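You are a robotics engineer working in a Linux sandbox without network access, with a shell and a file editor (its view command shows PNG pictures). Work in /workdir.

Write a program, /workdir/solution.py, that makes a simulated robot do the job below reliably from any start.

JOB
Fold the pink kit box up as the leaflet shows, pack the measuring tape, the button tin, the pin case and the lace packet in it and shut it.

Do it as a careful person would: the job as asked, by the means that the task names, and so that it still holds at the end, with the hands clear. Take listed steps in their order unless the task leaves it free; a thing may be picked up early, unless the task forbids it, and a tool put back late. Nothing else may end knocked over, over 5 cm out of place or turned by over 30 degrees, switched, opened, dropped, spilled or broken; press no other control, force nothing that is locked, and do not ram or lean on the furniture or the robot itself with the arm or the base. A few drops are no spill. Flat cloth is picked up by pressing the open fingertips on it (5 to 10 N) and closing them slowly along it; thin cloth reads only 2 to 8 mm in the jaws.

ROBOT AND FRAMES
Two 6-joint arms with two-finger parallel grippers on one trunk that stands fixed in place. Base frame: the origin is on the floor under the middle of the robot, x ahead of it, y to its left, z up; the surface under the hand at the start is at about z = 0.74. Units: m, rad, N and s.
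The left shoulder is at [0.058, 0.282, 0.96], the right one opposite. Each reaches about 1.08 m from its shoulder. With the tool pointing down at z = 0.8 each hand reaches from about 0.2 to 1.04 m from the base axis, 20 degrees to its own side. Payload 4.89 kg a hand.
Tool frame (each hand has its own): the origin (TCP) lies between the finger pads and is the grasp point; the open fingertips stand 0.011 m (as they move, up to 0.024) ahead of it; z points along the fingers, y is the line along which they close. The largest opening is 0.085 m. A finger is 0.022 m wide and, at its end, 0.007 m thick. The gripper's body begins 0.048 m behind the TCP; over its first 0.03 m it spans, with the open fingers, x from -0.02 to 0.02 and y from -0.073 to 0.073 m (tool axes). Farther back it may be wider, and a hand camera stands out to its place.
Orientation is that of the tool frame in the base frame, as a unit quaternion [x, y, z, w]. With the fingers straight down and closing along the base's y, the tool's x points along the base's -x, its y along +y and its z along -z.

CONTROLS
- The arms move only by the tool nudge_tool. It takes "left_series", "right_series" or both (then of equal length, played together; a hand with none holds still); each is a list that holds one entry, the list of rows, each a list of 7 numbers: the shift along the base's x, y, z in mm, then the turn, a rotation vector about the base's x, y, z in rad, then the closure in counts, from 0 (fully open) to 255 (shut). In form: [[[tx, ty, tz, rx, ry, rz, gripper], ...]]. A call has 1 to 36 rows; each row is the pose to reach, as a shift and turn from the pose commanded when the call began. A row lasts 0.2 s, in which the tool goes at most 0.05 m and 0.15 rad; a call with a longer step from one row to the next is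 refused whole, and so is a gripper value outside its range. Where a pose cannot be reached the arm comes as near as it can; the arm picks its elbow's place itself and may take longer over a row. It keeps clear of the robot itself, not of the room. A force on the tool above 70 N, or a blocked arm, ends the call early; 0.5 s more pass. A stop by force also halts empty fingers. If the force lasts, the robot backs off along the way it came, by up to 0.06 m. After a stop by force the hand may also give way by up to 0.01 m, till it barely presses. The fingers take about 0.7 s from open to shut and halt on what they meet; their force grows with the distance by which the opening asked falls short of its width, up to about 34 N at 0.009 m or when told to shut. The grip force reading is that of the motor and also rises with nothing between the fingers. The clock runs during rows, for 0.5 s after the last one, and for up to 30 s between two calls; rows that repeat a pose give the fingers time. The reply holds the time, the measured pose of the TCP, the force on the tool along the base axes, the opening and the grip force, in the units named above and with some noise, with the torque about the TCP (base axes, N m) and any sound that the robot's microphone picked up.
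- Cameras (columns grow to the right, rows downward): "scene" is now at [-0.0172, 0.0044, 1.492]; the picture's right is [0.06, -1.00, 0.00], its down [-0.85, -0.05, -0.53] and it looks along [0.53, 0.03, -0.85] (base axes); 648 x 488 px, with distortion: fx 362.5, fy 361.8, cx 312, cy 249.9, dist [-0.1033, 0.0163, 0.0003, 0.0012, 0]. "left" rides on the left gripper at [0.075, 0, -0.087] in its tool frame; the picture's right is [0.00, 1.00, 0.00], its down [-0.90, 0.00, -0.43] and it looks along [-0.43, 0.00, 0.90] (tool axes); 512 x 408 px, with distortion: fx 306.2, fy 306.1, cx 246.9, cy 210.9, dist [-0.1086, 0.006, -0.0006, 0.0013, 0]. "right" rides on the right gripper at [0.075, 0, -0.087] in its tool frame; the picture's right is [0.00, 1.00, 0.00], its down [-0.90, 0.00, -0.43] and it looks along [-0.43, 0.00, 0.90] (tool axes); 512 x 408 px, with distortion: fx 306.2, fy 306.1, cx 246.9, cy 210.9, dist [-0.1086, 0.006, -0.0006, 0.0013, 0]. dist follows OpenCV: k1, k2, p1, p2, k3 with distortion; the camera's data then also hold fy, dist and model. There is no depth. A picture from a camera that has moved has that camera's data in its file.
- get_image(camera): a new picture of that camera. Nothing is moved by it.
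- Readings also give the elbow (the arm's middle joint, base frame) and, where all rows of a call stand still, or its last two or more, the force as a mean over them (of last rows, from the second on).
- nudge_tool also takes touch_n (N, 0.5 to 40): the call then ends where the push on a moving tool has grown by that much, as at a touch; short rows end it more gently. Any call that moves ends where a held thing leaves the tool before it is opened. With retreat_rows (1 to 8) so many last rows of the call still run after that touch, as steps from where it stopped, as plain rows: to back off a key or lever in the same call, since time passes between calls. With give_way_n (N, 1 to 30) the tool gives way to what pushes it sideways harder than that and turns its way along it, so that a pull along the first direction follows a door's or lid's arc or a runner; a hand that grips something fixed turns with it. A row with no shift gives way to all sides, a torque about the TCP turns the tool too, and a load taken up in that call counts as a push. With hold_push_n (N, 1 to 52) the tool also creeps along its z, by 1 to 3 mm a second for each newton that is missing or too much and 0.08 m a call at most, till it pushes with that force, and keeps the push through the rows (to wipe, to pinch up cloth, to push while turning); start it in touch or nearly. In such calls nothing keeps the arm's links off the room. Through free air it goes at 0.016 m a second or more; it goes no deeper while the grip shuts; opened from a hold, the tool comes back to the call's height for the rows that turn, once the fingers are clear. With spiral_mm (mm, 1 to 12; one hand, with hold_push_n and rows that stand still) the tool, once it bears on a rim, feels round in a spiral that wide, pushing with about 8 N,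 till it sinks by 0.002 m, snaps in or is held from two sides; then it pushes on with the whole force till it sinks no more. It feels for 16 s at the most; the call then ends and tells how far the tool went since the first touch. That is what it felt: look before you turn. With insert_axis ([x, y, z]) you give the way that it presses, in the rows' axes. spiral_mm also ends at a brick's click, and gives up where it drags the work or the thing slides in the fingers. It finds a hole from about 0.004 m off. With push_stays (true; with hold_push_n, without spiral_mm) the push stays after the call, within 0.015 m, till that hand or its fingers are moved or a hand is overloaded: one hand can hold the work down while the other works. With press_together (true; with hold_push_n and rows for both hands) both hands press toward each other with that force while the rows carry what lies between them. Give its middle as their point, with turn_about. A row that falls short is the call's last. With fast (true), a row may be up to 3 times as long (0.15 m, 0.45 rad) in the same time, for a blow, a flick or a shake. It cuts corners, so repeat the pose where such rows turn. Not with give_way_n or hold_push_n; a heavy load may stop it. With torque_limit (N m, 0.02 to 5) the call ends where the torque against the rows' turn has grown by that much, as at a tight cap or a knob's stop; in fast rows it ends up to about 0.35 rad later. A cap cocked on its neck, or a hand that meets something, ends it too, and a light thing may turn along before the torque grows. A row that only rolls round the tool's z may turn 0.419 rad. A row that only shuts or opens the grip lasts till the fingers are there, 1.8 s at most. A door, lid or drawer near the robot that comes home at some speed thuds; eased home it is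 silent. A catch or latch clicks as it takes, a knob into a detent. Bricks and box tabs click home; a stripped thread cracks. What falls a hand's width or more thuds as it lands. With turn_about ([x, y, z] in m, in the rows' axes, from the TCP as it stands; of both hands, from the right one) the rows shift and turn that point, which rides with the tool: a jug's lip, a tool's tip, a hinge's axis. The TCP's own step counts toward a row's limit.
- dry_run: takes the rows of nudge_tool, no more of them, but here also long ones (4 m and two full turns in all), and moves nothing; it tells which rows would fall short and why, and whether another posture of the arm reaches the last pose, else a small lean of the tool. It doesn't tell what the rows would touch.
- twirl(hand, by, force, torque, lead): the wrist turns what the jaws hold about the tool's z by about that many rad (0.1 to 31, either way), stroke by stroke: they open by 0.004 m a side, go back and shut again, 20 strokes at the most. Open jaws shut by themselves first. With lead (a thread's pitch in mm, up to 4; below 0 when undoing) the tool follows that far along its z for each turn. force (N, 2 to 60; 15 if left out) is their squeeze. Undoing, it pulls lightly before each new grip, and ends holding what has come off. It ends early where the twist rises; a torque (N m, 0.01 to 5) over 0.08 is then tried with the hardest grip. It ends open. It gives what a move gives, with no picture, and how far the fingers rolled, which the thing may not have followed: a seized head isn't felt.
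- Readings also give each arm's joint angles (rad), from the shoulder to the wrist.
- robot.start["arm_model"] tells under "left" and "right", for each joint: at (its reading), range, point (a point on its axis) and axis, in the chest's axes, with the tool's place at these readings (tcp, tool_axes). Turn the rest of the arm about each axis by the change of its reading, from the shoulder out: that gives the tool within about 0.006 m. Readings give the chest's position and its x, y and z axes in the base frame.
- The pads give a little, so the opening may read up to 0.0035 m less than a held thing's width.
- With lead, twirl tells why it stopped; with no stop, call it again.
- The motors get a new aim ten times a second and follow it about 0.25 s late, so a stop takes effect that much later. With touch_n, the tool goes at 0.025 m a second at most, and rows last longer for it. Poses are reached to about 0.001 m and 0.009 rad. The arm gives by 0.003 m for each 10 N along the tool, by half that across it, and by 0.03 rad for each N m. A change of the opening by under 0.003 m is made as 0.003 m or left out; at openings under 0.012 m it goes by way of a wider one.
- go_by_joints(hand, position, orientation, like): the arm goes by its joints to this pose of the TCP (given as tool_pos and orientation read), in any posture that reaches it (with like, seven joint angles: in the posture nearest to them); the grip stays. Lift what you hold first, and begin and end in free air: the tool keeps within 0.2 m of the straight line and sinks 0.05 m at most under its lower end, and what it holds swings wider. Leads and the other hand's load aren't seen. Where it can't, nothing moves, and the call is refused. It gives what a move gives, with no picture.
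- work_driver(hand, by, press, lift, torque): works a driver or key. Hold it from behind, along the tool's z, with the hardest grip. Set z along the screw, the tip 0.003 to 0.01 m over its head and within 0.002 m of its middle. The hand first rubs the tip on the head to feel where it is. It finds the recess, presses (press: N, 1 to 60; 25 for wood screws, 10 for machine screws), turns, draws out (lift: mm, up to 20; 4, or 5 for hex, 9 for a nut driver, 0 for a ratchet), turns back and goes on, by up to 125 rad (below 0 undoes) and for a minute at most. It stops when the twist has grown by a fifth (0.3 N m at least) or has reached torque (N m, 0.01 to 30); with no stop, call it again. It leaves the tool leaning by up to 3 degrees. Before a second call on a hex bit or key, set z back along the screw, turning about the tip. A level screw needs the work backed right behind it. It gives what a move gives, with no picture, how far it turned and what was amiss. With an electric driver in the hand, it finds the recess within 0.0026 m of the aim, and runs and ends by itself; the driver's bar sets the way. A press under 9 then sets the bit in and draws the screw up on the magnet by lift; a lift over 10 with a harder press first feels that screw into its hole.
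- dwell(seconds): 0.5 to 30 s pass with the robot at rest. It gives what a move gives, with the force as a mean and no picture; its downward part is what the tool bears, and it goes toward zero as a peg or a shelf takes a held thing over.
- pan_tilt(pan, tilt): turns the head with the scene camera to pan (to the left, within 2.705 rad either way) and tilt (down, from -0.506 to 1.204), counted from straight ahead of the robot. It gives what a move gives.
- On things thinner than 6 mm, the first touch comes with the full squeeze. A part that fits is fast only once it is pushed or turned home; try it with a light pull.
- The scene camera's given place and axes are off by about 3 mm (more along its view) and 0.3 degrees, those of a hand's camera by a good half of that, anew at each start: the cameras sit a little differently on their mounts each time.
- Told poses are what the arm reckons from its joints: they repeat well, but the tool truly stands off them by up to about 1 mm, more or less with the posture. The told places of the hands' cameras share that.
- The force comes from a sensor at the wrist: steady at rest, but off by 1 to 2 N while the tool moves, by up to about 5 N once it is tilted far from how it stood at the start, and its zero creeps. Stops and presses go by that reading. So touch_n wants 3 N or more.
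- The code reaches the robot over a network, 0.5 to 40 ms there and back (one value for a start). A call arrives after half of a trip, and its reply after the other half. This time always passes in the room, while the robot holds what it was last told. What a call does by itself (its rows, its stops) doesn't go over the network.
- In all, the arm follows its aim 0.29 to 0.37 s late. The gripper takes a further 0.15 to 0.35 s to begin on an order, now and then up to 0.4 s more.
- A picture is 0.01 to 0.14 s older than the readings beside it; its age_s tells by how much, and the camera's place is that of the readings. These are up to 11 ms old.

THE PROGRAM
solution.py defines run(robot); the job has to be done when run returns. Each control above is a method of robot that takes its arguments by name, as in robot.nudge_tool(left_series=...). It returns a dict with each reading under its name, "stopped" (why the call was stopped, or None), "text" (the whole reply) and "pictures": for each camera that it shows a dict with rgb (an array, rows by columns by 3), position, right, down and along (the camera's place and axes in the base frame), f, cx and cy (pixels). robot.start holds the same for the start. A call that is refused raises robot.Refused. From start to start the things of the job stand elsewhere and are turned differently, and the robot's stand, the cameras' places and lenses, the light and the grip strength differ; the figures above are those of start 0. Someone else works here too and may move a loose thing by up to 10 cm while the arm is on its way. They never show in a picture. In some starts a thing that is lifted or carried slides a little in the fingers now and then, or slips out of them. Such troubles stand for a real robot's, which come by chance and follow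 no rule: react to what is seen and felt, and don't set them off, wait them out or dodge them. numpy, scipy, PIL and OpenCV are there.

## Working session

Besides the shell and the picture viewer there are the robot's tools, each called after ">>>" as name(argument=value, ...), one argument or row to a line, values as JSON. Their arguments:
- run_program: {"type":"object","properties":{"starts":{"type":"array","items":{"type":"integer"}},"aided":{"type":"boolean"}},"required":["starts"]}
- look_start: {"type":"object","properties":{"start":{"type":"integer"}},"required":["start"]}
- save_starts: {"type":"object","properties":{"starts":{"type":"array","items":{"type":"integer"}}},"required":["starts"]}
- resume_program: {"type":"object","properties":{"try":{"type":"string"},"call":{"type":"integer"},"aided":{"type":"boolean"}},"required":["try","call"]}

Start 0 reads:
t: 0.0
left_tool_pos: [0.6355, 0.2778, 1.0058]
left_orientation: [0.0, 1.0, 0.0, 0.0]
left_contact_force: [0.0, 0.0, 0.0]
left_wrist_torque: [0.0, 0.0, 0.0]
left_opening: 0.0853
left_grasp_force: 0.1
left_joint angles: [0.014, 0.251, 0.0, 1.641, 1.892, 1.571, 0.014]
left_elbow: [0.166, 0.4121, 1.3721]
right_tool_pos: [0.6315, -0.2288, 1.0132]
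right_orientation: [0.0, 1.0, 0.0, 0.0]
right_contact_force: [0.0, 0.0, 0.0]
right_wrist_torque: [0.0, 0.0, 0.0]
right_opening: 0.0853
right_grasp_force: 0.0
right_joint angles: [0.098, 0.267, 0.0, 1.599, 1.868, 1.571, 0.098]
right_elbow: [0.1709, -0.402, 1.37]
chest position: [0.0001, 0.0, 0.9601]
chest axes: [[1.0, 0.0, 0.0], [0.0, 1.0, 0.0], [0.0, 0.0, 1.0]]
head pan, tilt: [0.063, 1.012]
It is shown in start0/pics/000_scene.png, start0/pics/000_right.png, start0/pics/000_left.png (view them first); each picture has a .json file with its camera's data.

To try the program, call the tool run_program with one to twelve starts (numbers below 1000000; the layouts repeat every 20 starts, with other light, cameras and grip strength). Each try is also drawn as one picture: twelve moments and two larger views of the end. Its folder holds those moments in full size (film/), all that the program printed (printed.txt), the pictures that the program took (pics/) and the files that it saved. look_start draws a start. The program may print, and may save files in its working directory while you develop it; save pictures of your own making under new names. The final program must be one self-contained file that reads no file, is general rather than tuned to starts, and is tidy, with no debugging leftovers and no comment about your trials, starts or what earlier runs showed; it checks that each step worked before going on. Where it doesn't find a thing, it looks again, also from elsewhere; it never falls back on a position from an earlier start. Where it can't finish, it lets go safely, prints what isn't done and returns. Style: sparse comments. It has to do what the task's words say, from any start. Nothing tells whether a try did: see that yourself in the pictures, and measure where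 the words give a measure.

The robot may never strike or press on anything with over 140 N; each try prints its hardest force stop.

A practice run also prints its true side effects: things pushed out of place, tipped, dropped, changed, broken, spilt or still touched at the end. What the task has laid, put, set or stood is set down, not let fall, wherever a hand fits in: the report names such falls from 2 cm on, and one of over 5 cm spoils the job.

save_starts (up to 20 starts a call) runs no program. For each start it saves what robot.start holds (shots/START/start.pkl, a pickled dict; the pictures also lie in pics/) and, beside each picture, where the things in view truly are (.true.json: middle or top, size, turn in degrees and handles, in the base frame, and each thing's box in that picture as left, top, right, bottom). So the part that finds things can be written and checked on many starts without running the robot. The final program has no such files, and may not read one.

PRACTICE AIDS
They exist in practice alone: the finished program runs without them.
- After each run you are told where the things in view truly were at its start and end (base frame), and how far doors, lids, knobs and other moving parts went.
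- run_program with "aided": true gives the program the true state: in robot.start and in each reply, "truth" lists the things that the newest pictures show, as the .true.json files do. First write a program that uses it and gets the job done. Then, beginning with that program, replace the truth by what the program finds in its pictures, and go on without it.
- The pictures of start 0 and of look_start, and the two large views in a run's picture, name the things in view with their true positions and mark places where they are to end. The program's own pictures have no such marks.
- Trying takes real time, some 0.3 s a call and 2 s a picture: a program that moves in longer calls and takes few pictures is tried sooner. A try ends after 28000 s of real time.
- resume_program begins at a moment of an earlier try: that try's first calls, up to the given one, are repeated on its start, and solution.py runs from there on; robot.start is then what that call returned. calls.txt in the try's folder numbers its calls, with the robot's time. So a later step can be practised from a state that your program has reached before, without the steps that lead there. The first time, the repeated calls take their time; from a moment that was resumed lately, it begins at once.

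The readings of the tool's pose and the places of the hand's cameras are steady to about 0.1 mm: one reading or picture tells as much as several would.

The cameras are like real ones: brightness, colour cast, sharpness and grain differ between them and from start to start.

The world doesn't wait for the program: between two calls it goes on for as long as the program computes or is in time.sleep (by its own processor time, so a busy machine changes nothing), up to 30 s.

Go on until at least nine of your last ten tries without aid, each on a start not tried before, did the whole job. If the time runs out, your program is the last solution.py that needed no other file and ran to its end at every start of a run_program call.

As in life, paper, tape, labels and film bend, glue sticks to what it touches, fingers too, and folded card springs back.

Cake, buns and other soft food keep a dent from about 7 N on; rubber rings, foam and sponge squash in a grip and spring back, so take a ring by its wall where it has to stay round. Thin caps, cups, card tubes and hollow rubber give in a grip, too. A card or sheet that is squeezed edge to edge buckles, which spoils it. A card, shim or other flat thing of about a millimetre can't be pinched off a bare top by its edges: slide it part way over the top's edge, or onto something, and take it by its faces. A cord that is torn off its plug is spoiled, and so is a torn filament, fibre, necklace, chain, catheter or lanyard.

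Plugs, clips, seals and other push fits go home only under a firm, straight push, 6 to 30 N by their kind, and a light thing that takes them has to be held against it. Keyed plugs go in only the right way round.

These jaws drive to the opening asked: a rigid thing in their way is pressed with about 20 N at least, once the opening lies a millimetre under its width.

```bash
cd /workdir; ls -laR . | head -50; cat start0/pics/*.json; nproc; free -g; python3 -c "import cv2, scipy, numpy; print(cv2.__version__, scipy.__version__, numpy.__version__)"
```

```text
.:
total 16
drwxr-xr-x  4 agent agent 4096 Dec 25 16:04 .
drwxr-xr-x 22 root  root  4096 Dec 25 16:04 ..
drwxr-xr-x  2 agent agent 4096 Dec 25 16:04 pics
drwxr-xr-x  3 agent agent 4096 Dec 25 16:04 start0

./pics:
total 8
drwxr-xr-x 2 agent agent 4096 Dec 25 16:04 .
drwxr-xr-x 4 agent agent 4096 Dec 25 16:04 ..

./start0:
total 12
drwxr-xr-x 3 agent agent 4096 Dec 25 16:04 .
drwxr-xr-x 4 agent agent 4096 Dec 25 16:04 ..
drwxr-xr-x 2 agent agent 4096 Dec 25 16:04 pics

./start0/pics:
total 1108
drwxr-xr-x 2 agent agent   4096 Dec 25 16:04 .
drwxr-xr-x 3 agent agent   4096 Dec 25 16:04 ..
-rw-r--r-- 1 agent agent    272 Jan  1  1970 000_left.json
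-rw-r--r-- 1 agent agent 328070 Jan  1  1970 000_left.png
-rw-r--r-- 1 agent agent    276 Jan  1  1970 000_right.json
-rw-r--r-- 1 agent agent 305858 Jan  1  1970 000_right.png
-rw-r--r-- 1 agent agent    275 Jan  1  1970 000_scene.json
-rw-r--r-- 1 agent agent 472052 Jan  1  1970 000_scene.png
{"position": [0.5602, 0.2782, 1.094], "right": [-0.001, 1.0, -0.001], "down": [0.9031, 0.0014, 0.4293], "along": [0.4293, -0.0006, -0.9031], "f": 306.2, "cx": 246.9, "cy": 210.9, "fy": 306.1, "dist": [-0.1086, 0.006, -0.0006, 0.0013, 0], "model": "radial", "age_s": 0.118}{"position": [0.5556, -0.2295, 1.1003], "right": [-0.0006, 1.0, -0.0006], "down": [0.9027, 0.0008, 0.4303], "along": [0.4303, -0.0003, -0.9027], "f": 306.2, "cx": 246.9, "cy": 210.9, "fy": 306.1, "dist": [-0.1086, 0.006, -0.0006, 0.0013, 0], "model": "radial", "age_s": 0.103}{"position": [-0.0172, 0.0044, 1.492], "right": [0.0631, -0.998, 0.0], "down": [-0.8461, -0.0535, -0.5304], "along": [0.5293, 0.0335, -0.8478], "f": 362.5, "cx": 312.0, "cy": 249.9, "fy": 361.8, "dist": [-0.1033, 0.0163, 0.0003, 0.0012, 0], "model": "radial", "age_s": 0.115}2
               total        used        free      shared  buff/cache   available
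Mem:               3           0           3           0           0           3
Swap:              0           0           0
4.12.0 1.16.1 2.3.5
```

View /workdir/start0/pics/000_scene.png

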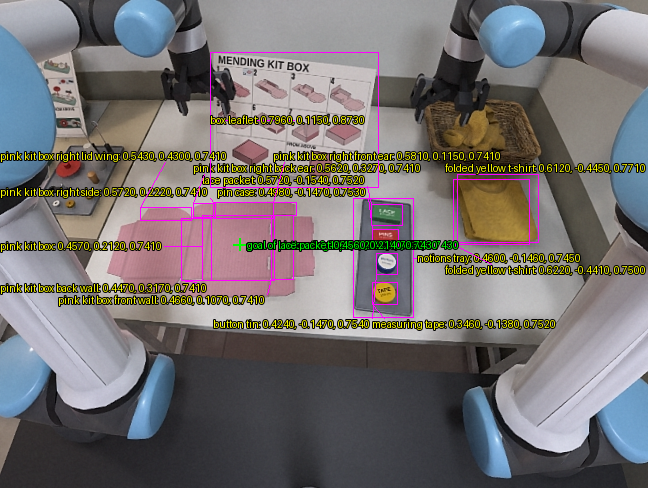

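View /workdir/start0/pics/000_right.png

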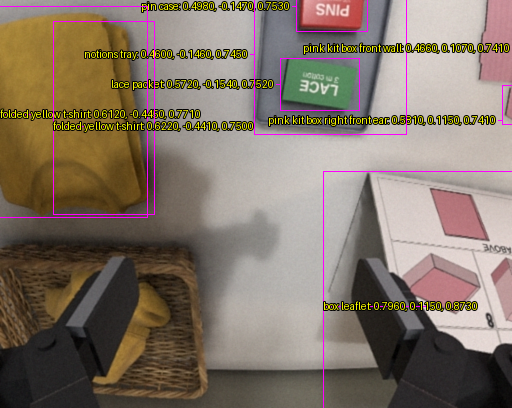

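View /workdir/start0/pics/000_left.png

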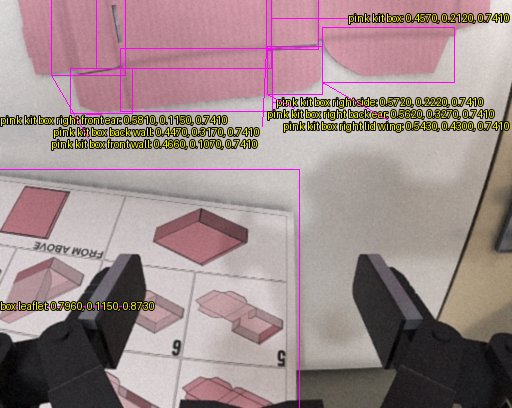

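>>> save_starts(
  starts=[0,1,2,3,4,5,6,7,8,9,10,11,12,13,14,15,16,17,18,19],
)

```text
shots/0: start.pkl, pics/000_scene.true.json, pics/000_right.true.json, pics/000_left.true.json
shots/1: start.pkl, pics/000_scene.true.json, pics/000_right.true.json, pics/000_left.true.json
shots/2: start.pkl, pics/000_scene.true.json, pics/000_right.true.json, pics/000_left.true.json
shots/3: start.pkl, pics/000_scene.true.json, pics/000_right.true.json, pics/000_left.true.json
shots/4: start.pkl, pics/000_scene.true.json, pics/000_right.true.json, pics/000_left.true.json
shots/5: start.pkl, pics/000_scene.true.json, pics/000_right.true.json, pics/000_left.true.json
shots/6: start.pkl, pics/000_scene.true.json, pics/000_right.true.json, pics/000_left.true.json
shots/7: start.pkl, pics/000_scene.true.json, pics/000_right.true.json, pics/000_left.true.json
shots/8: start.pkl, pics/000_scene.true.json, pics/000_right.true.json, pics/000_left.true.json
shots/9: start.pkl, pics/000_scene.true.json, pics/000_right.true.json, pics/000_left.true.json
shots/10: start.pkl, pics/000_scene.true.json, pics/000_right.true.json, pics/000_left.true.json
shots/11: start.pkl, pics/000_scene.true.json, pics/000_right.true.json, pics/000_left.true.json
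shots/12: start.pkl, pics/000_scene.true.json, pics/000_right.true.json, pics/000_left.true.json
shots/13: start.pkl, pics/000_scene.true.json, pics/000_right.true.json, pics/000_left.true.json
shots/14: start.pkl, pics/000_scene.true.json, pics/000_right.true.json, pics/000_left.true.json
shots/15: start.pkl, pics/000_scene.true.json, pics/000_right.true.json, pics/000_left.true.json
shots/16: start.pkl, pics/000_scene.true.json, pics/000_right.true.json, pics/000_left.true.json
shots/17: start.pkl, pics/000_scene.true.json, pics/000_right.true.json, pics/000_left.true.json
shots/18: start.pkl, pics/000_scene.true.json, pics/000_right.true.json, pics/000_left.true.json
shots/19: start.pkl, pics/000_scene.true.json, pics/000_right.true.json, pics/000_left.true.json
```

```bash
cd /workdir; ls shots/0 shots/0/pics; cat shots/0/pics/000_scene.true.json; echo; python3 -c "
import pickle
d=pickle.load(open('shots/0/start.pkl','rb'))
for k,v in d.items():
    if k=='pictures':
        for c,p in v.items(): print(c,{a:(b if a!='rgb' else b.shape) for a,b in p.items()})
    else: print(k,':',v)
"
```

```text
shots/0:
pics
start.pkl

shots/0/pics:
000_left.json
000_left.png
000_left.true.json
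000_right.json
000_right.png
000_right.true.json
000_scene.json
000_scene.png
000_scene.true.json
{"time_s": 0.0, "things": [{"name": "pink kit box", "centre": [0.457, 0.212, 0.741], "size": [0.183, 0.163, 0.003], "yaw": 5.0, "tilt": 0, "foot_top_z": [0.74, 0.743], "box": [202, 215, 274, 280]}, {"name": "measuring tape", "centre": [0.346, -0.138, 0.752], "size": [0.05, 0.05, 0.017], "yaw": -74.0, "tilt": 0, "foot_top_z": [0.744, 0.761], "box": [372, 282, 397, 304]}, {"name": "pink kit box inside", "top": [0.456, 0.214, 0.743], "size": [0.156, 0.126], "yaw": 5.0}, {"name": "button tin", "centre": [0.424, -0.147, 0.754], "size": [0.048, 0.048, 0.02], "yaw": -102.0, "tilt": 0, "foot_top_z": [0.744, 0.764], "box": [376, 253, 397, 274]}, {"name": "pin case", "centre": [0.498, -0.147, 0.753], "size": [0.062, 0.04, 0.018], "yaw": -90.0, "tilt": 0, "foot_top_z": [0.744, 0.762], "box": [372, 229, 398, 246]}, {"name": "lace packet", "centre": [0.572, -0.154, 0.752], "size": [0.072, 0.042, 0.017], "yaw": -97.0, "tilt": 0, "foot_top_z": [0.744, 0.761], "box": [371, 204, 402, 225]}, {"name": "pink kit box right side", "centre": [0.572, 0.222, 0.741], "moves": "turns", "axis": [0.09, -1.0, 0.0], "pivot": [0.548, 0.22, 0.741], "now": 0.0, "shut_open": [90.0, 0.0], "box": [213, 202, 273, 218]}, {"name": "pink kit box right back ear", "centre": [0.562, 0.327, 0.741], "handles": [[0.556, 0.347, 0.741]], "moves": "turns", "axis": [1.0, 0.09, 0.0], "pivot": [0.565, 0.3, 0.741], "now": 0.0, "shut_open": [90.0, 0.0], "box": [193, 203, 215, 217]}, {"name": "box leaflet", "centre": [0.796, 0.115, 0.873], "size": [0.42, 0.193, 0.265], "yaw": -98.0, "tilt": 0, "foot_top_z": [0.74, 1.005], "box": [210, 52, 378, 187]}, {"name": "pink kit box right front ear", "centre": [0.581, 0.115, 0.741], "handles":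 [[0.579, 0.092, 0.741]], "moves": "turns", "axis": [-1.0, -0.09, 0.0], "pivot": [0.579, 0.145, 0.741], "now": -0.0, "shut_open": [90.0, 0.0], "box": [273, 202, 296, 215]}, {"name": "pink kit box right lid wing", "centre": [0.543, 0.43, 0.741], "handles": [[0.555, 0.442, 0.741]], "moves": "turns", "axis": [0.09, -1.0, 0.0], "pivot": [0.525, 0.425, 0.741], "now": 0.0, "shut_open": [90.0, 0.0], "box": [140, 207, 191, 220]}, {"name": "folded yellow t-shirt", "centre": [0.612, -0.445, 0.771], "size": [0.189, 0.229, 0.021], "yaw": -89.0, "tilt": 0, "foot_top_z": [0.761, 0.782], "box": [457, 174, 538, 242]}, {"name": "pink kit box back wall", "centre": [0.447, 0.317, 0.741], "moves": "turns", "axis": [1.0, 0.09, 0.0], "pivot": [0.449, 0.293, 0.741], "now": -0.0, "shut_open": [90.0, 0.0], "box": [181, 218, 211, 280]}, {"name": "notions tray", "centre": [0.46, -0.146, 0.745], "size": [0.13, 0.32, 0.011], "yaw": -94.0, "tilt": 0, "foot_top_z": [0.74, 0.751], "box": [353, 198, 413, 317]}, {"name": "folded yellow t-shirt", "centre": [0.622, -0.441, 0.75], "size": [0.189, 0.229, 0.021], "yaw": -91.0, "tilt": 0, "foot_top_z": [0.738, 0.762], "box": [453, 179, 529, 244]}, {"name": "pink kit box front wall", "centre": [0.466, 0.107, 0.741], "moves": "turns", "axis": [-1.0, -0.09, 0.0], "pivot": [0.464, 0.131, 0.741], "now": -0.0, "shut_open": [90.0, 0.0], "box": [271, 215, 293, 279]}]}
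stopped : None
text : t: 0.0
left_tool_pos: [0.6355, 0.2778, 1.0058]
left_orientation: [0.0, 1.0, 0.0, 0.0]
left_contact_force: [0.0, 0.0, 0.0]
left_wrist_torque: [0.0, 0.0, 0.0]
left_opening: 0.0853
left_grasp_force: 0.1
left_joint angles: [0.014, 0.251, 0.0, 1.641, 1.892, 1.571, 0.014]
left_elbow: [0.166, 0.4121, 1.3721]
right_tool_pos: [0.6315, -0.2288, 1.0132]
right_orientation: [0.0, 1.0, 0.0, 0.0]
right_contact_force: [0.0, 0.0, 0.0]
right_wrist_torque: [0.0, 0.0, 0.0]
right_opening: 0.0853
right_grasp_force: 0.0
right_joint angles: [0.098, 0.267, 0.0, 1.599, 1.868, 1.571, 0.098]
right_elbow: [0.1709, -0.402, 1.37]
chest position: [0.0001, 0.0, 0.9601]
chest axes: [[1.0, 0.0, 0.0], [0.0, 1.0, 0.0], [0.0, 0.0, 1.0]]
head pan, tilt: [0.063, 1.012]
t : 0.0
left_tool_pos : [0.6355, 0.2778, 1.0058]
left_orientation : [0.0, 1.0, 0.0, 0.0]
left_contact_force : [0.0, 0.0, 0.0]
left_wrist_torque : [0.0, 0.0, 0.0]
left_opening : 0.0853
left_grasp_force : 0.1
left_joint angles : [0.014, 0.251, 0.0, 1.641, 1.892, 1.571, 0.014]
left_elbow : [0.166, 0.4121, 1.3721]
right_tool_pos : [0.6315, -0.2288, 1.0132]
right_orientation : [0.0, 1.0, 0.0, 0.0]
right_contact_force : [0.0, 0.0, 0.0]
right_wrist_torque : [0.0, 0.0, 0.0]
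right_opening : 0.0853
right_grasp_force : 0.0
right_joint angles : [0.098, 0.267, 0.0, 1.599, 1.868, 1.571, 0.098]
right_elbow : [0.1709, -0.402, 1.37]
chest position : [0.0001, 0.0, 0.9601]
chest axes : [[1.0, 0.0, 0.0], [0.0, 1.0, 0.0], [0.0, 0.0, 1.0]]
head pan, tilt : [0.063, 1.012]
scene {'position': array([-0.0172,  0.0044,  1.492 ]), 'right': array([ 0.0631, -0.998 ,  0.    ]), 'down': array([-0.8461, -0.0535, -0.5304]), 'along': array([ 0.5293,  0.0335, -0.8478]), 'f': 362.5, 'cx': 312.0, 'cy': 249.9, 'fy': 361.8, 'dist': array([-0.1033,  0.0163,  0.0003,  0.0012,  0.    ]), 'model': 'radial', 'age_s': 0.115, 'rgb': (488, 648, 3)}
right {'position': array([ 0.5556, -0.2295,  1.1003]), 'right': array([-6.e-04,  1.e+00, -6.e-04]), 'down': array([9.027e-01, 8.000e-04, 4.303e-01]), 'along': array([ 4.303e-01, -3.000e-04, -9.027e-01]), 'f': 306.2, 'cx': 246.9, 'cy': 210.9, 'fy': 306.1, 'dist': array([-0.1086,  0.006 , -0.0006,  0.0013,  0.    ]), 'model': 'radial', 'age_s': 0.103, 'rgb': (408, 512, 3)}
left {'position': array([0.5602, 0.2782, 1.094 ]), 'right': array([-0.001,  1.   , -0.001]), 'down': array([0.9031, 0.0014, 0.4293]), 'along': array([ 4.293e-01, -6.000e-04, -9.031e-01]), 'f': 306.2, 'cx': 246.9, 'cy': 210.9, 'fy': 306.1, 'dist': array([-0.1086,  0.006 , -0.0006,  0.0013,  0.    ]), 'model': 'radial', 'age_s': 0.118, 'rgb': (408, 512, 3)}
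arm_model : {'left': {'at': [0.01379, 0.25115, 0.0, 1.64096, 1.89159, 1.57045, 0.01379], 'range': [[-2.96706, 2.96706], [-1.65806, 1.95477], [0.0, 0.0], [0.03491, 2.86234], [-1.15192, 4.76475], [-2.96706, 2.96706], [-3.05433, 3.05433]], 'point': [[0.06, 0.42, 0.0], [0.0581, 0.282, 0.0], [0.0581, 0.282, 0.0], [0.1655, 0.4115, 0.4117], [0.5374, 0.4064, 0.2879], [0.5357, 0.2794, 0.2879], [0.6356, 0.278, 0.1878]], 'axis': [[0.0, 0.0, -1.0], [0.0138, 0.9999, 0.0], [0.0, 0.0, 0.0], [0.0138, 0.9999, 0.0], [-0.0138, -0.9999, 0.0], [0.9999, -0.0138, -0.0006], [0.0006, 0.0004, 1.0]], 'slides': [False, False, False, False, False, False, False], 'tcp': [0.6355, 0.2779, 0.0458], 'tool_axes': [[-1.0, 0.0, 0.0006], [0.0, 1.0, -0.0004], [-0.0006, -0.0004, -1.0]]}, 'right': {'at': [0.09844, 0.26756, 0.0, 1.59959, 1.86785, 1.5708, 0.09826], 'range': [[-2.96706, 2.96706], [-1.65806, 1.95477], [0.0, 0.0], [0.03491, 2.86234], [-1.15192, 4.76475], [-2.96706, 2.96706], [-3.05433, 3.05433]], 'point': [[0.06, -0.42, 0.0], [0.0464, -0.2827, 0.0], [0.0464, -0.2827, 0.0], [0.1711, -0.402, 0.4099], [0.5442, -0.3651, 0.2954], [0.5318, -0.2388, 0.2954], [0.6313, -0.2289, 0.1955]], 'axis': [[0.0, 0.0, 1.0], [-0.0983, 0.9952, 0.0], [0.0, 0.0, 0.0], [-0.0983, 0.9952, 0.0], [0.0983, -0.9952, 0.0], [-0.9952, -0.0983, -0.0006], [0.0006, 0.0001, -1.0]], 'slides': [False, False, False, False, False, False, False], 'tcp': [0.6314, -0.2289, 0.0534], 'tool_axes': [[-1.0, -0.0002, -0.0006], [-0.0002, 1.0, 0.0001], [0.0006, 0.0001, -1.0]]}}
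```

```bash
cd /workdir; python3 -c "
import cv2,numpy as np
for part in range(2):
    ims=[cv2.imread(f'shots/{i}/pics/000_scene.png') for i in range(part*10,part*10+10)]
    ims=[im[20:380,40:610] for im in ims]
    ims+= [np.zeros_like(ims[0])]*2
    g=np.vstack([np.hstack(ims[r*3:r*3+3]) for r in range(4)])
    cv2.imwrite(f'pics/all{part}.png',g)
"
```

```text
(no output)
```

View /workdir/pics/all0.png

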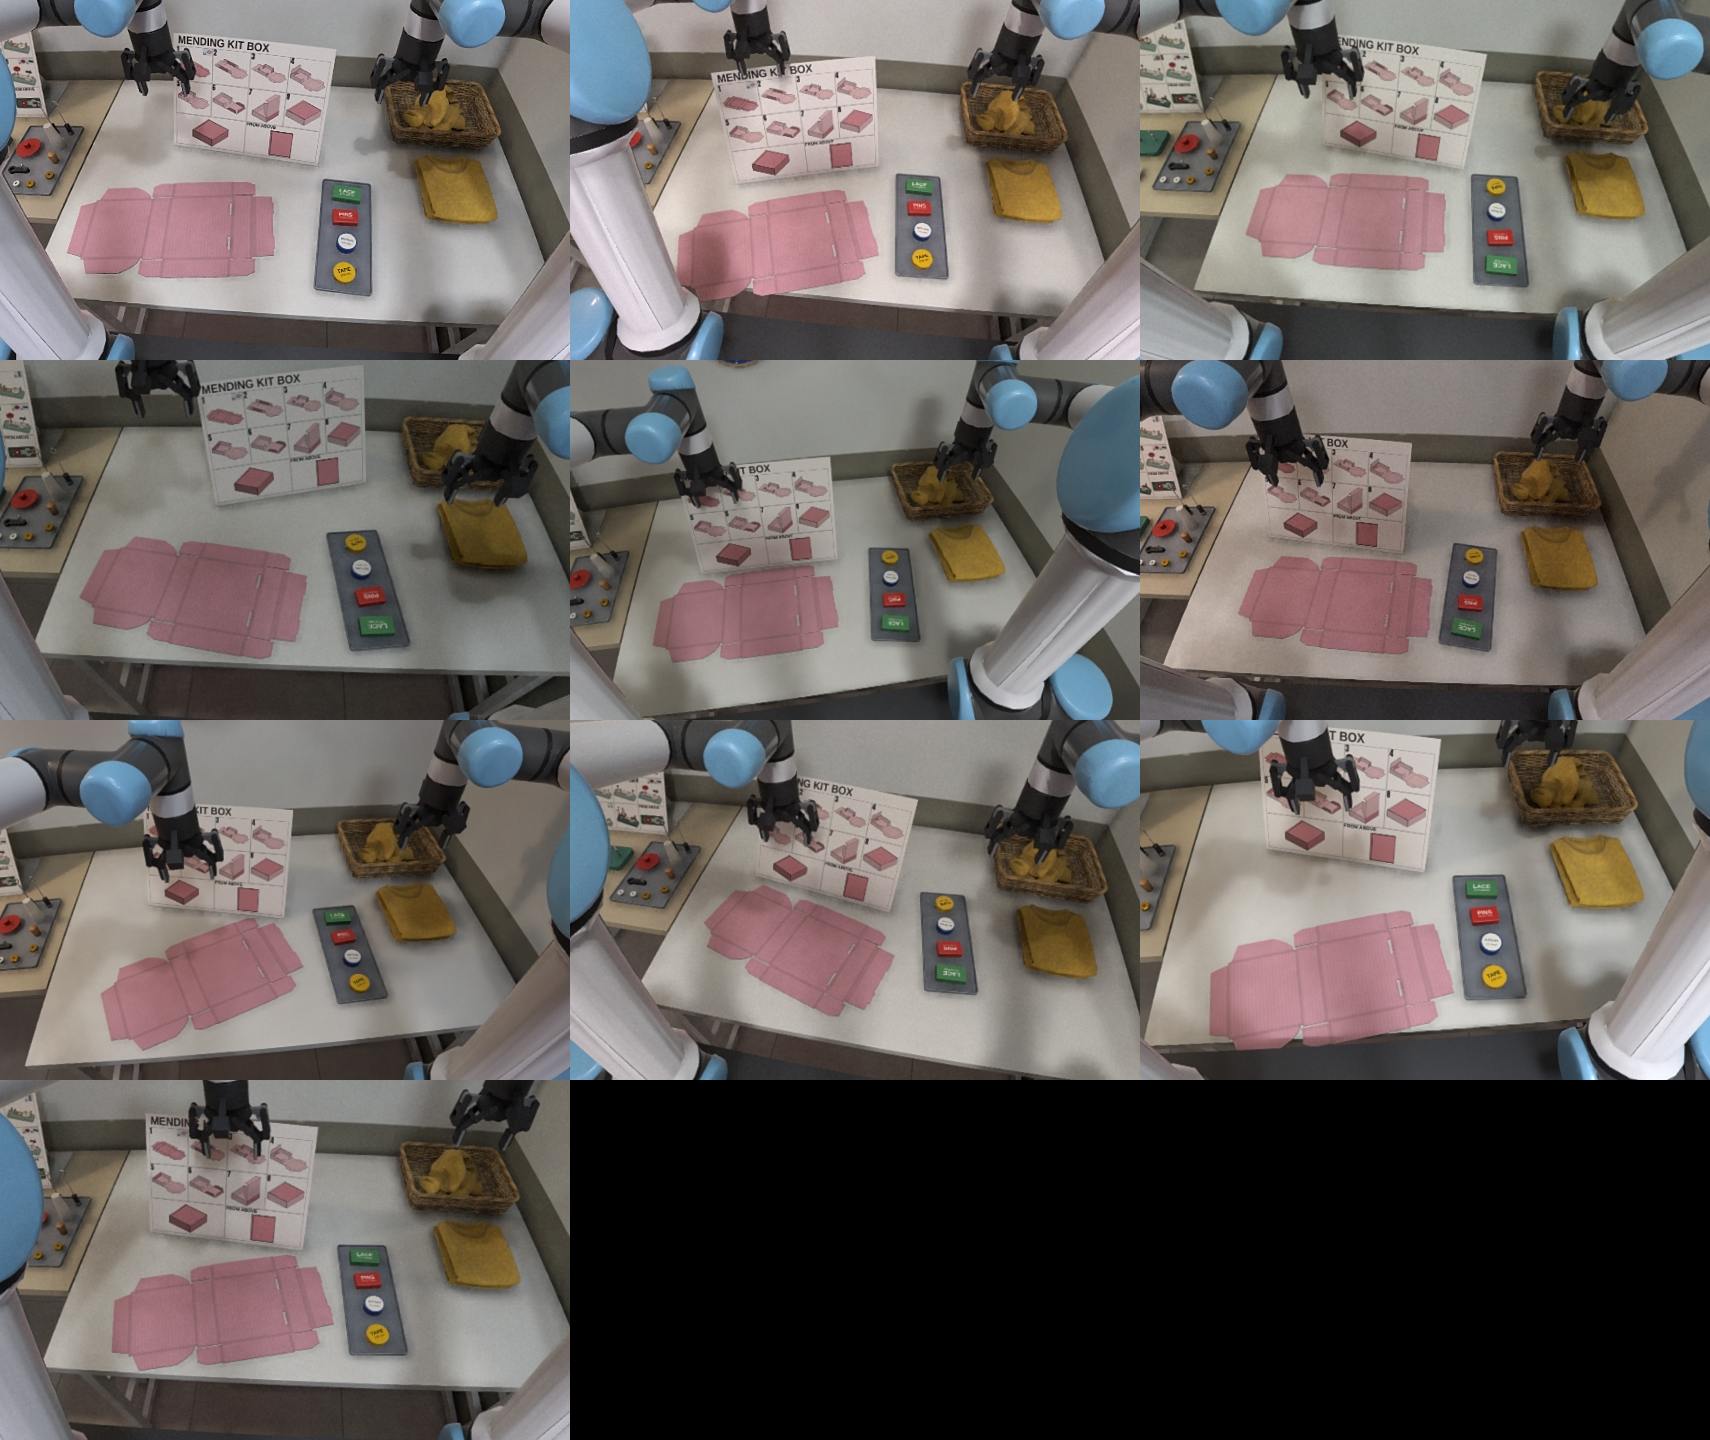

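View /workdir/pics/all1.png

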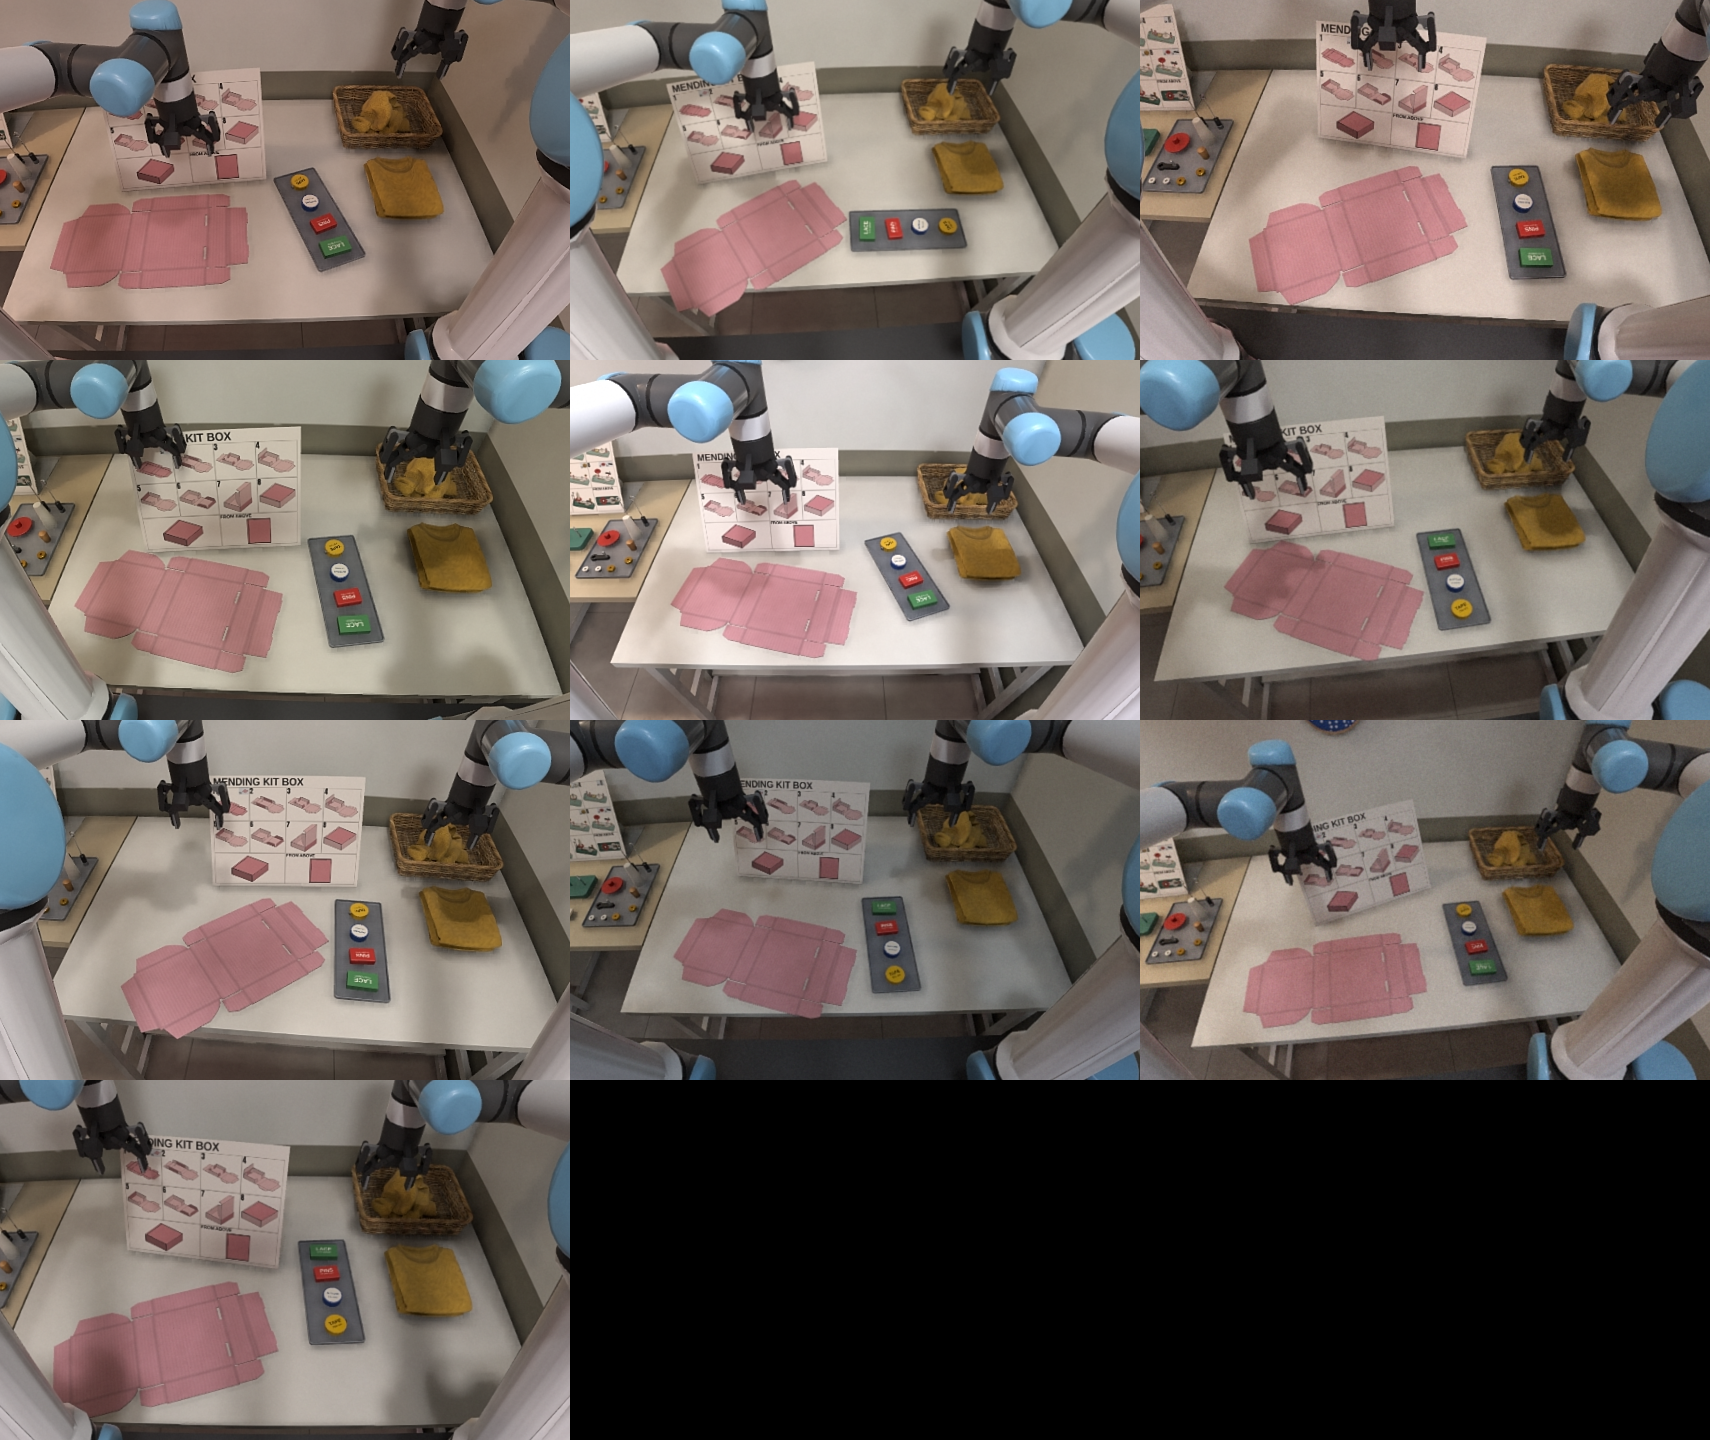

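```bash
cd /workdir; python3 -c "
import json
names=set()
for i in range(20):
    T={}
    for c in ['scene','left','right']:
        for t in json.load(open(f'shots/{i}/pics/000_{c}.true.json'))['things']:
            T[t['name']]=t; names.add(t['name'])
    print(i,'box',T['pink kit box']['centre'],T['pink kit box']['size'],T['pink kit box']['yaw'],T['pink kit box']['foot_top_z'],'leaf',T['box leaflet']['centre'],T['box leaflet']['yaw'],'tray',T['notions tray']['centre'],T['notions tray']['yaw'])
    print('    ',[ (T[n]['size'],T[n]['yaw']) for n in ['measuring tape','button tin','pin case','lace packet']], T['pink kit box inside']['size'])
print(names)
"
cat > solution.py <<'EOF'
import numpy as np, cv2, pickle
from scipy.spatial.transform import Rotation as Rot

def run(robot):
    st = robot.start
    state = dict(st)
    def pose(h):
        return np.array(state[h+'_tool_pos']), Rot.from_quat(state[h+'_orientation'])
    def move(h, p, R):
        p0, R0 = pose(h)
        d = (np.array(p)-p0)*1000; rv = (R*R0.inv()).as_rotvec()
        n = int(max(np.linalg.norm(d)/40, np.linalg.norm(rv)/0.13))+1
        rows = [list(d*k/n)+list(rv*k/n)+[0] for k in range(1,n+1)]
        rows += [rows[-1]]*2
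        r = robot.nudge_tool(**{h+'_series':[rows]})
        state.update(r)
        print(r['text'], list(r['pictures'].keys()))
    def snap(c, name):
        r = robot.get_image(camera=c)
        pickle.dump(r, open(name+'.pkl','wb'))
    for t in st['truth']: print(t)
    down = Rot.from_quat([0,1,0,0])
    R = Rot.from_rotvec([0,-0.55,0])*down
    for k,(y,z) in enumerate([(0.23,1.03),(0.12,1.03),(0.03,1.03),(0.03,0.95),(0.12,0.95),(0.23,0.95)]):
        move('left',[0.66 if z>1 else 0.64,y,z],R)
        snap('left','leaf%d'%k)
    R = Rot.from_rotvec([0,0.44,0])*down
    for k,(x,y,z) in enumerate([(0.46,0.22,0.95),(0.46,0.43,0.95),(0.46,0.43,0.85),(0.46,0.32,0.85),(0.46,0.2,0.85),(0.46,0.09,0.85),(0.46,0.12,0.78)]):
        move('left',[x,y,z],R)
        snap('left','box%d'%k)
EOF
```

```text
0 box [0.457, 0.212, 0.741] [0.183, 0.163, 0.003] 5.0 [0.74, 0.743] leaf [0.796, 0.115, 0.873] -98.0 tray [0.46, -0.146, 0.745] -94.0
     [([0.05, 0.05, 0.017], -74.0), ([0.048, 0.048, 0.02], -102.0), ([0.062, 0.04, 0.018], -90.0), ([0.072, 0.042, 0.017], -97.0)] [0.156, 0.126]
1 box [0.393, 0.154, 0.741] [0.183, 0.163, 0.003] 17.0 [0.74, 0.743] leaf [0.697, 0.197, 0.873] -75.0 tray [0.473, -0.149, 0.745] -89.0
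     [([0.05, 0.05, 0.017], -69.0), ([0.048, 0.048, 0.02], -97.0), ([0.062, 0.04, 0.018], -85.0), ([0.072, 0.042, 0.017], -92.0)] [0.156, 0.126]
2 box [0.421, 0.128, 0.741] [0.183, 0.163, 0.003] 0.0 [0.74, 0.743] leaf [0.721, 0.085, 0.873] -100.0 tray [0.414, -0.19, 0.745] 90.0
     [([0.05, 0.05, 0.017], 110.0), ([0.048, 0.048, 0.02], 82.0), ([0.062, 0.04, 0.018], 94.0), ([0.072, 0.042, 0.017], 87.0)] [0.156, 0.126]
3 box [0.458, 0.141, 0.741] [0.183, 0.163, 0.003] -8.0 [0.74, 0.743] leaf [0.878, 0.009, 0.873] -75.0 tray [0.495, -0.184, 0.745] 97.0
     [([0.05, 0.05, 0.017], 117.0), ([0.048, 0.048, 0.02], 89.0), ([0.062, 0.04, 0.018], 101.0), ([0.072, 0.042, 0.017], 94.0)] [0.156, 0.126]Traceback (most recent call last):
  File "<string>", line 9, in <module>
    print(i,'box',T['pink kit box']['centre'],T['pink kit box']['size'],T['pink kit box']['yaw'],T['pink kit box']['foot_top_z'],'leaf',T['box leaflet']['centre'],T['box leaflet']['yaw'],'tray',T['notions tray']['centre'],T['notions tray']['yaw'])
                                                                                                                                                                                                  ~^^^^^^^^^^^^^^^^
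KeyError: 'notions tray'
```

>>> run_program(
  starts=[0],
  aided=true,
)

```text
start 0: the program ran to its end; ended at 24 s after 26 calls; force stops 0; side effects: none; picture: runs/002_start0/film.png
truly, at the start (base frame, m): pink kit box middle [0.457, 0.212, 0.741], turned 5.0 degrees; measuring tape middle [0.346, -0.138, 0.752], turned -74.0 degrees; pink kit box inside top [0.456, 0.214, 0.743], turned 5.0 degrees; button tin middle [0.424, -0.147, 0.754], turned -102.0 degrees; pin case middle [0.498, -0.147, 0.753], turned -90.0 degrees; lace packet middle [0.572, -0.154, 0.752], turned -97.0 degrees; pink kit box right side middle [0.572, 0.222, 0.741], turned to 0.0 degrees (shut 90.0, open 0.0); pink kit box right back ear middle [0.562, 0.327, 0.741], turned to 0.0 degrees (shut 90.0, open 0.0); box leaflet middle [0.796, 0.115, 0.873], turned -98.0 degrees; pink kit box right front ear middle [0.581, 0.115, 0.741], turned to -0.0 degrees (shut 90.0, open 0.0); pink kit box right lid wing middle [0.543, 0.43, 0.741], turned to 0.0 degrees (shut 90.0, open 0.0); folded yellow t-shirt middle [0.612, -0.445, 0.771], turned -89.0 degrees; pink kit box back wall middle [0.447, 0.317, 0.741], turned to -0.0 degrees (shut 90.0, open 0.0); notions tray middle [0.46, -0.146, 0.745], turned -94.0 degrees; folded yellow t-shirt middle [0.622, -0.441, 0.75], turned -91.0 degrees; pink kit box front wall middle [0.466, 0.107, 0.741], turned to -0.0 degrees (shut 90.0, open 0.0)
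truly, at the end (base frame, m): pink kit box middle [0.457, 0.212, 0.741], turned 5.0 degrees; measuring tape middle [0.346, -0.138, 0.752], turned -74.0 degrees; pink kit box inside top [0.456, 0.214, 0.743], turned 5.0 degrees; button tin middle [0.424, -0.147, 0.754], turned -102.0 degrees; pin case middle [0.498, -0.147, 0.753], turned -90.0 degrees; lace packet middle [0.572, -0.154, 0.752], turned -97.0 degrees; pink kit box front wall middle [0.466, 0.107, 0.741], turned to -0.0 degrees (shut 90.0, open 0.0); pink kit box wall top middle [0.468, 0.079, 0.741], turned to -0.0 degrees (shut 90.0, open 0.0); pink kit box inner wall middle [0.471, 0.053, 0.741], turned to -0.0 degrees (shut 90.0, open 0.0); pink kit box left front ear middle [0.351, 0.095, 0.741], turned to -0.0 degrees (shut 90.0, open 0.0); pink kit box right front ear middle [0.581, 0.115, 0.741], turned to -0.0 degrees (shut 90.0, open 0.0); pink kit box left side middle [0.341, 0.202, 0.741], turned to 0.0 degrees (shut 90.0, open 0.0); pink kit box right side middle [0.572, 0.222, 0.741], turned to 0.0 degrees (shut 90.0, open 0.0); pink kit box back wall middle [0.447, 0.317, 0.741], turned to -0.0 degrees (shut 90.0, open 0.0); pink kit box left back ear middle [0.332, 0.307, 0.741], turned to 0.0 degrees (shut 90.0, open 0.0); pink kit box right back ear middle [0.562, 0.327, 0.741], turned to 0.0 degrees (shut 90.0, open 0.0)
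truly, parts that move: pink kit box right side turns from 90 (shut) to 0 (open) degrees: 0 at the start, 0 to 0 on the way, 0 at the end; pink kit box right back ear turns from 90 (shut) to 0 (open) degrees: 0 at the start, 0 to 0 on the way, 0 at the end; pink kit box right front ear turns from 90 (shut) to 0 (open) degrees: -0 at the start, -0 to -0 on the way, -0 at the end; pink kit box right lid wing turns from 90 (shut) to 0 (open) degrees: 0 at the start, 0 to 0 on the way, 0 at the end; pink kit box back wall turns from 90 (shut) to 0 (open) degrees: -0 at the start, -0 to -0 on the way, -0 at the end; pink kit box front wall turns from 90 (shut) to 0 (open) degrees: -0 at the start, -0 to -0 on the way, -0 at the end; pink kit box wall top turns from 90 (shut) to 0 (open) degrees: -0 at the start, -0 to -0 on the way, -0 at the end; pink kit box inner wall turns from 90 (shut) to 0 (open) degrees: -0 at the start, -0 to -0 on the way, -0 at the end
12, -0.01]
left_opening: 0.0853
left_grasp_force: 0.0
left_joint angles: [0.168, 0.339, 0.0, 1.923, 1.822, 1.504, 0.15]
left_elbow: [0.198, 0.3889, 1.3609]
right_tool_pos: [0.6314, -0.2289, 1.0133]
right_orientation: [0.0, 1.0, 0.0, 0.0]
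right_contact_force: [-0.3, -0.1, 0.3]
right_mean force: [-0.26, 0.34, 0.33]
right_wrist_torque: [0.0, -0.05, -0.01]
right_opening: 0.0853
right_grasp_force: 0.1
right_joint angles: [0.098, 0.267, 0.0, 1.6, 1.868, 1.571, 0.098]
right_elbow: [0.1709, -0.402, 1.37]
left joints allow a turn about the tool's z of: [3.142, -2.793]
chest position: [0.0001, 0.0, 0.9601]
chest axes: [[1.0, 0.0, 0.0], [0.0, 1.0, 0.0], [0.0, 0.0, 1.0]]
head pan, tilt: [0.063, 1.012] []
t: 22.3
left_tool_pos: [0.4597, 0.0903, 0.8502]
left_orientation: [0.002, 0.976, 0.001, -0.217]
left_contact_force: [-0.2, -0.4, 1.3]
left_mean force: [-0.21, -1.21, 1.48]
left_wrist_torque: [0.06, -0.11, -0.01]
left_opening: 0.0853
left_grasp_force: 0.0
left_joint angles: [0.356, 0.44, 0.0, 1.775, 1.801, 1.424, 0.323]
left_elbow: [0.227, 0.3501, 1.345]
right_tool_pos: [0.6315, -0.2289, 1.0134]
right_orientation: [0.0, 1.0, 0.0, 0.0]
right_contact_force: [0.0, 0.1, 0.1]
right_mean force: [-0.1, 0.37, 0.3]
right_wrist_torque: [-0.02, -0.02, -0.01]
right_opening: 0.0853
right_grasp_force: 0.2
right_joint angles: [0.098, 0.267, 0.0, 1.6, 1.868, 1.571, 0.098]
right_elbow: [0.1709, -0.402, 1.37]
left joints allow a turn about the tool's z of: [3.316, -2.618]
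chest position: [0.0001, 0.0, 0.9601]
chest axes: [[1.0, 0.0, 0.0], [0.0, 1.0, 0.0], [0.0, 0.0, 1.0]]
head pan, tilt: [0.063, 1.012] []
t: 23.8
left_tool_pos: [0.4603, 0.1201, 0.7801]
left_orientation: [-0.003, 0.976, -0.001, -0.217]
left_contact_force: [-0.2, -0.9, 1.3]
left_mean force: [0.32, -0.74, 0.74]
left_wrist_torque: [0.12, -0.11, -0.04]
left_opening: 0.0853
left_grasp_force: 0.0
left_joint angles: [0.305, 0.522, 0.0, 1.874, 1.979, 1.44, 0.283]
left_elbow: [0.26, 0.349, 1.3281]
right_tool_pos: [0.6315, -0.2288, 1.0133]
right_orientation: [0.0, 1.0, 0.0, 0.0]
right_contact_force: [0.1, 0.4, 0.1]
right_mean force: [-0.17, 0.2, 0.24]
right_wrist_torque: [-0.06, 0.01, 0.0]
right_opening: 0.0853
right_grasp_force: 0.1
right_joint angles: [0.098, 0.267, 0.0, 1.6, 1.868, 1.571, 0.098]
right_elbow: [0.1709, -0.402, 1.37]
left joints allow a turn about the tool's z of: [3.316, -2.793]
chest position: [0.0001, 0.0, 0.9601]
chest axes: [[1.0, 0.0, 0.0], [0.0, 1.0, 0.0], [0.0, 0.0, 1.0]]
head pan, tilt: [0.063, 1.012] []
```

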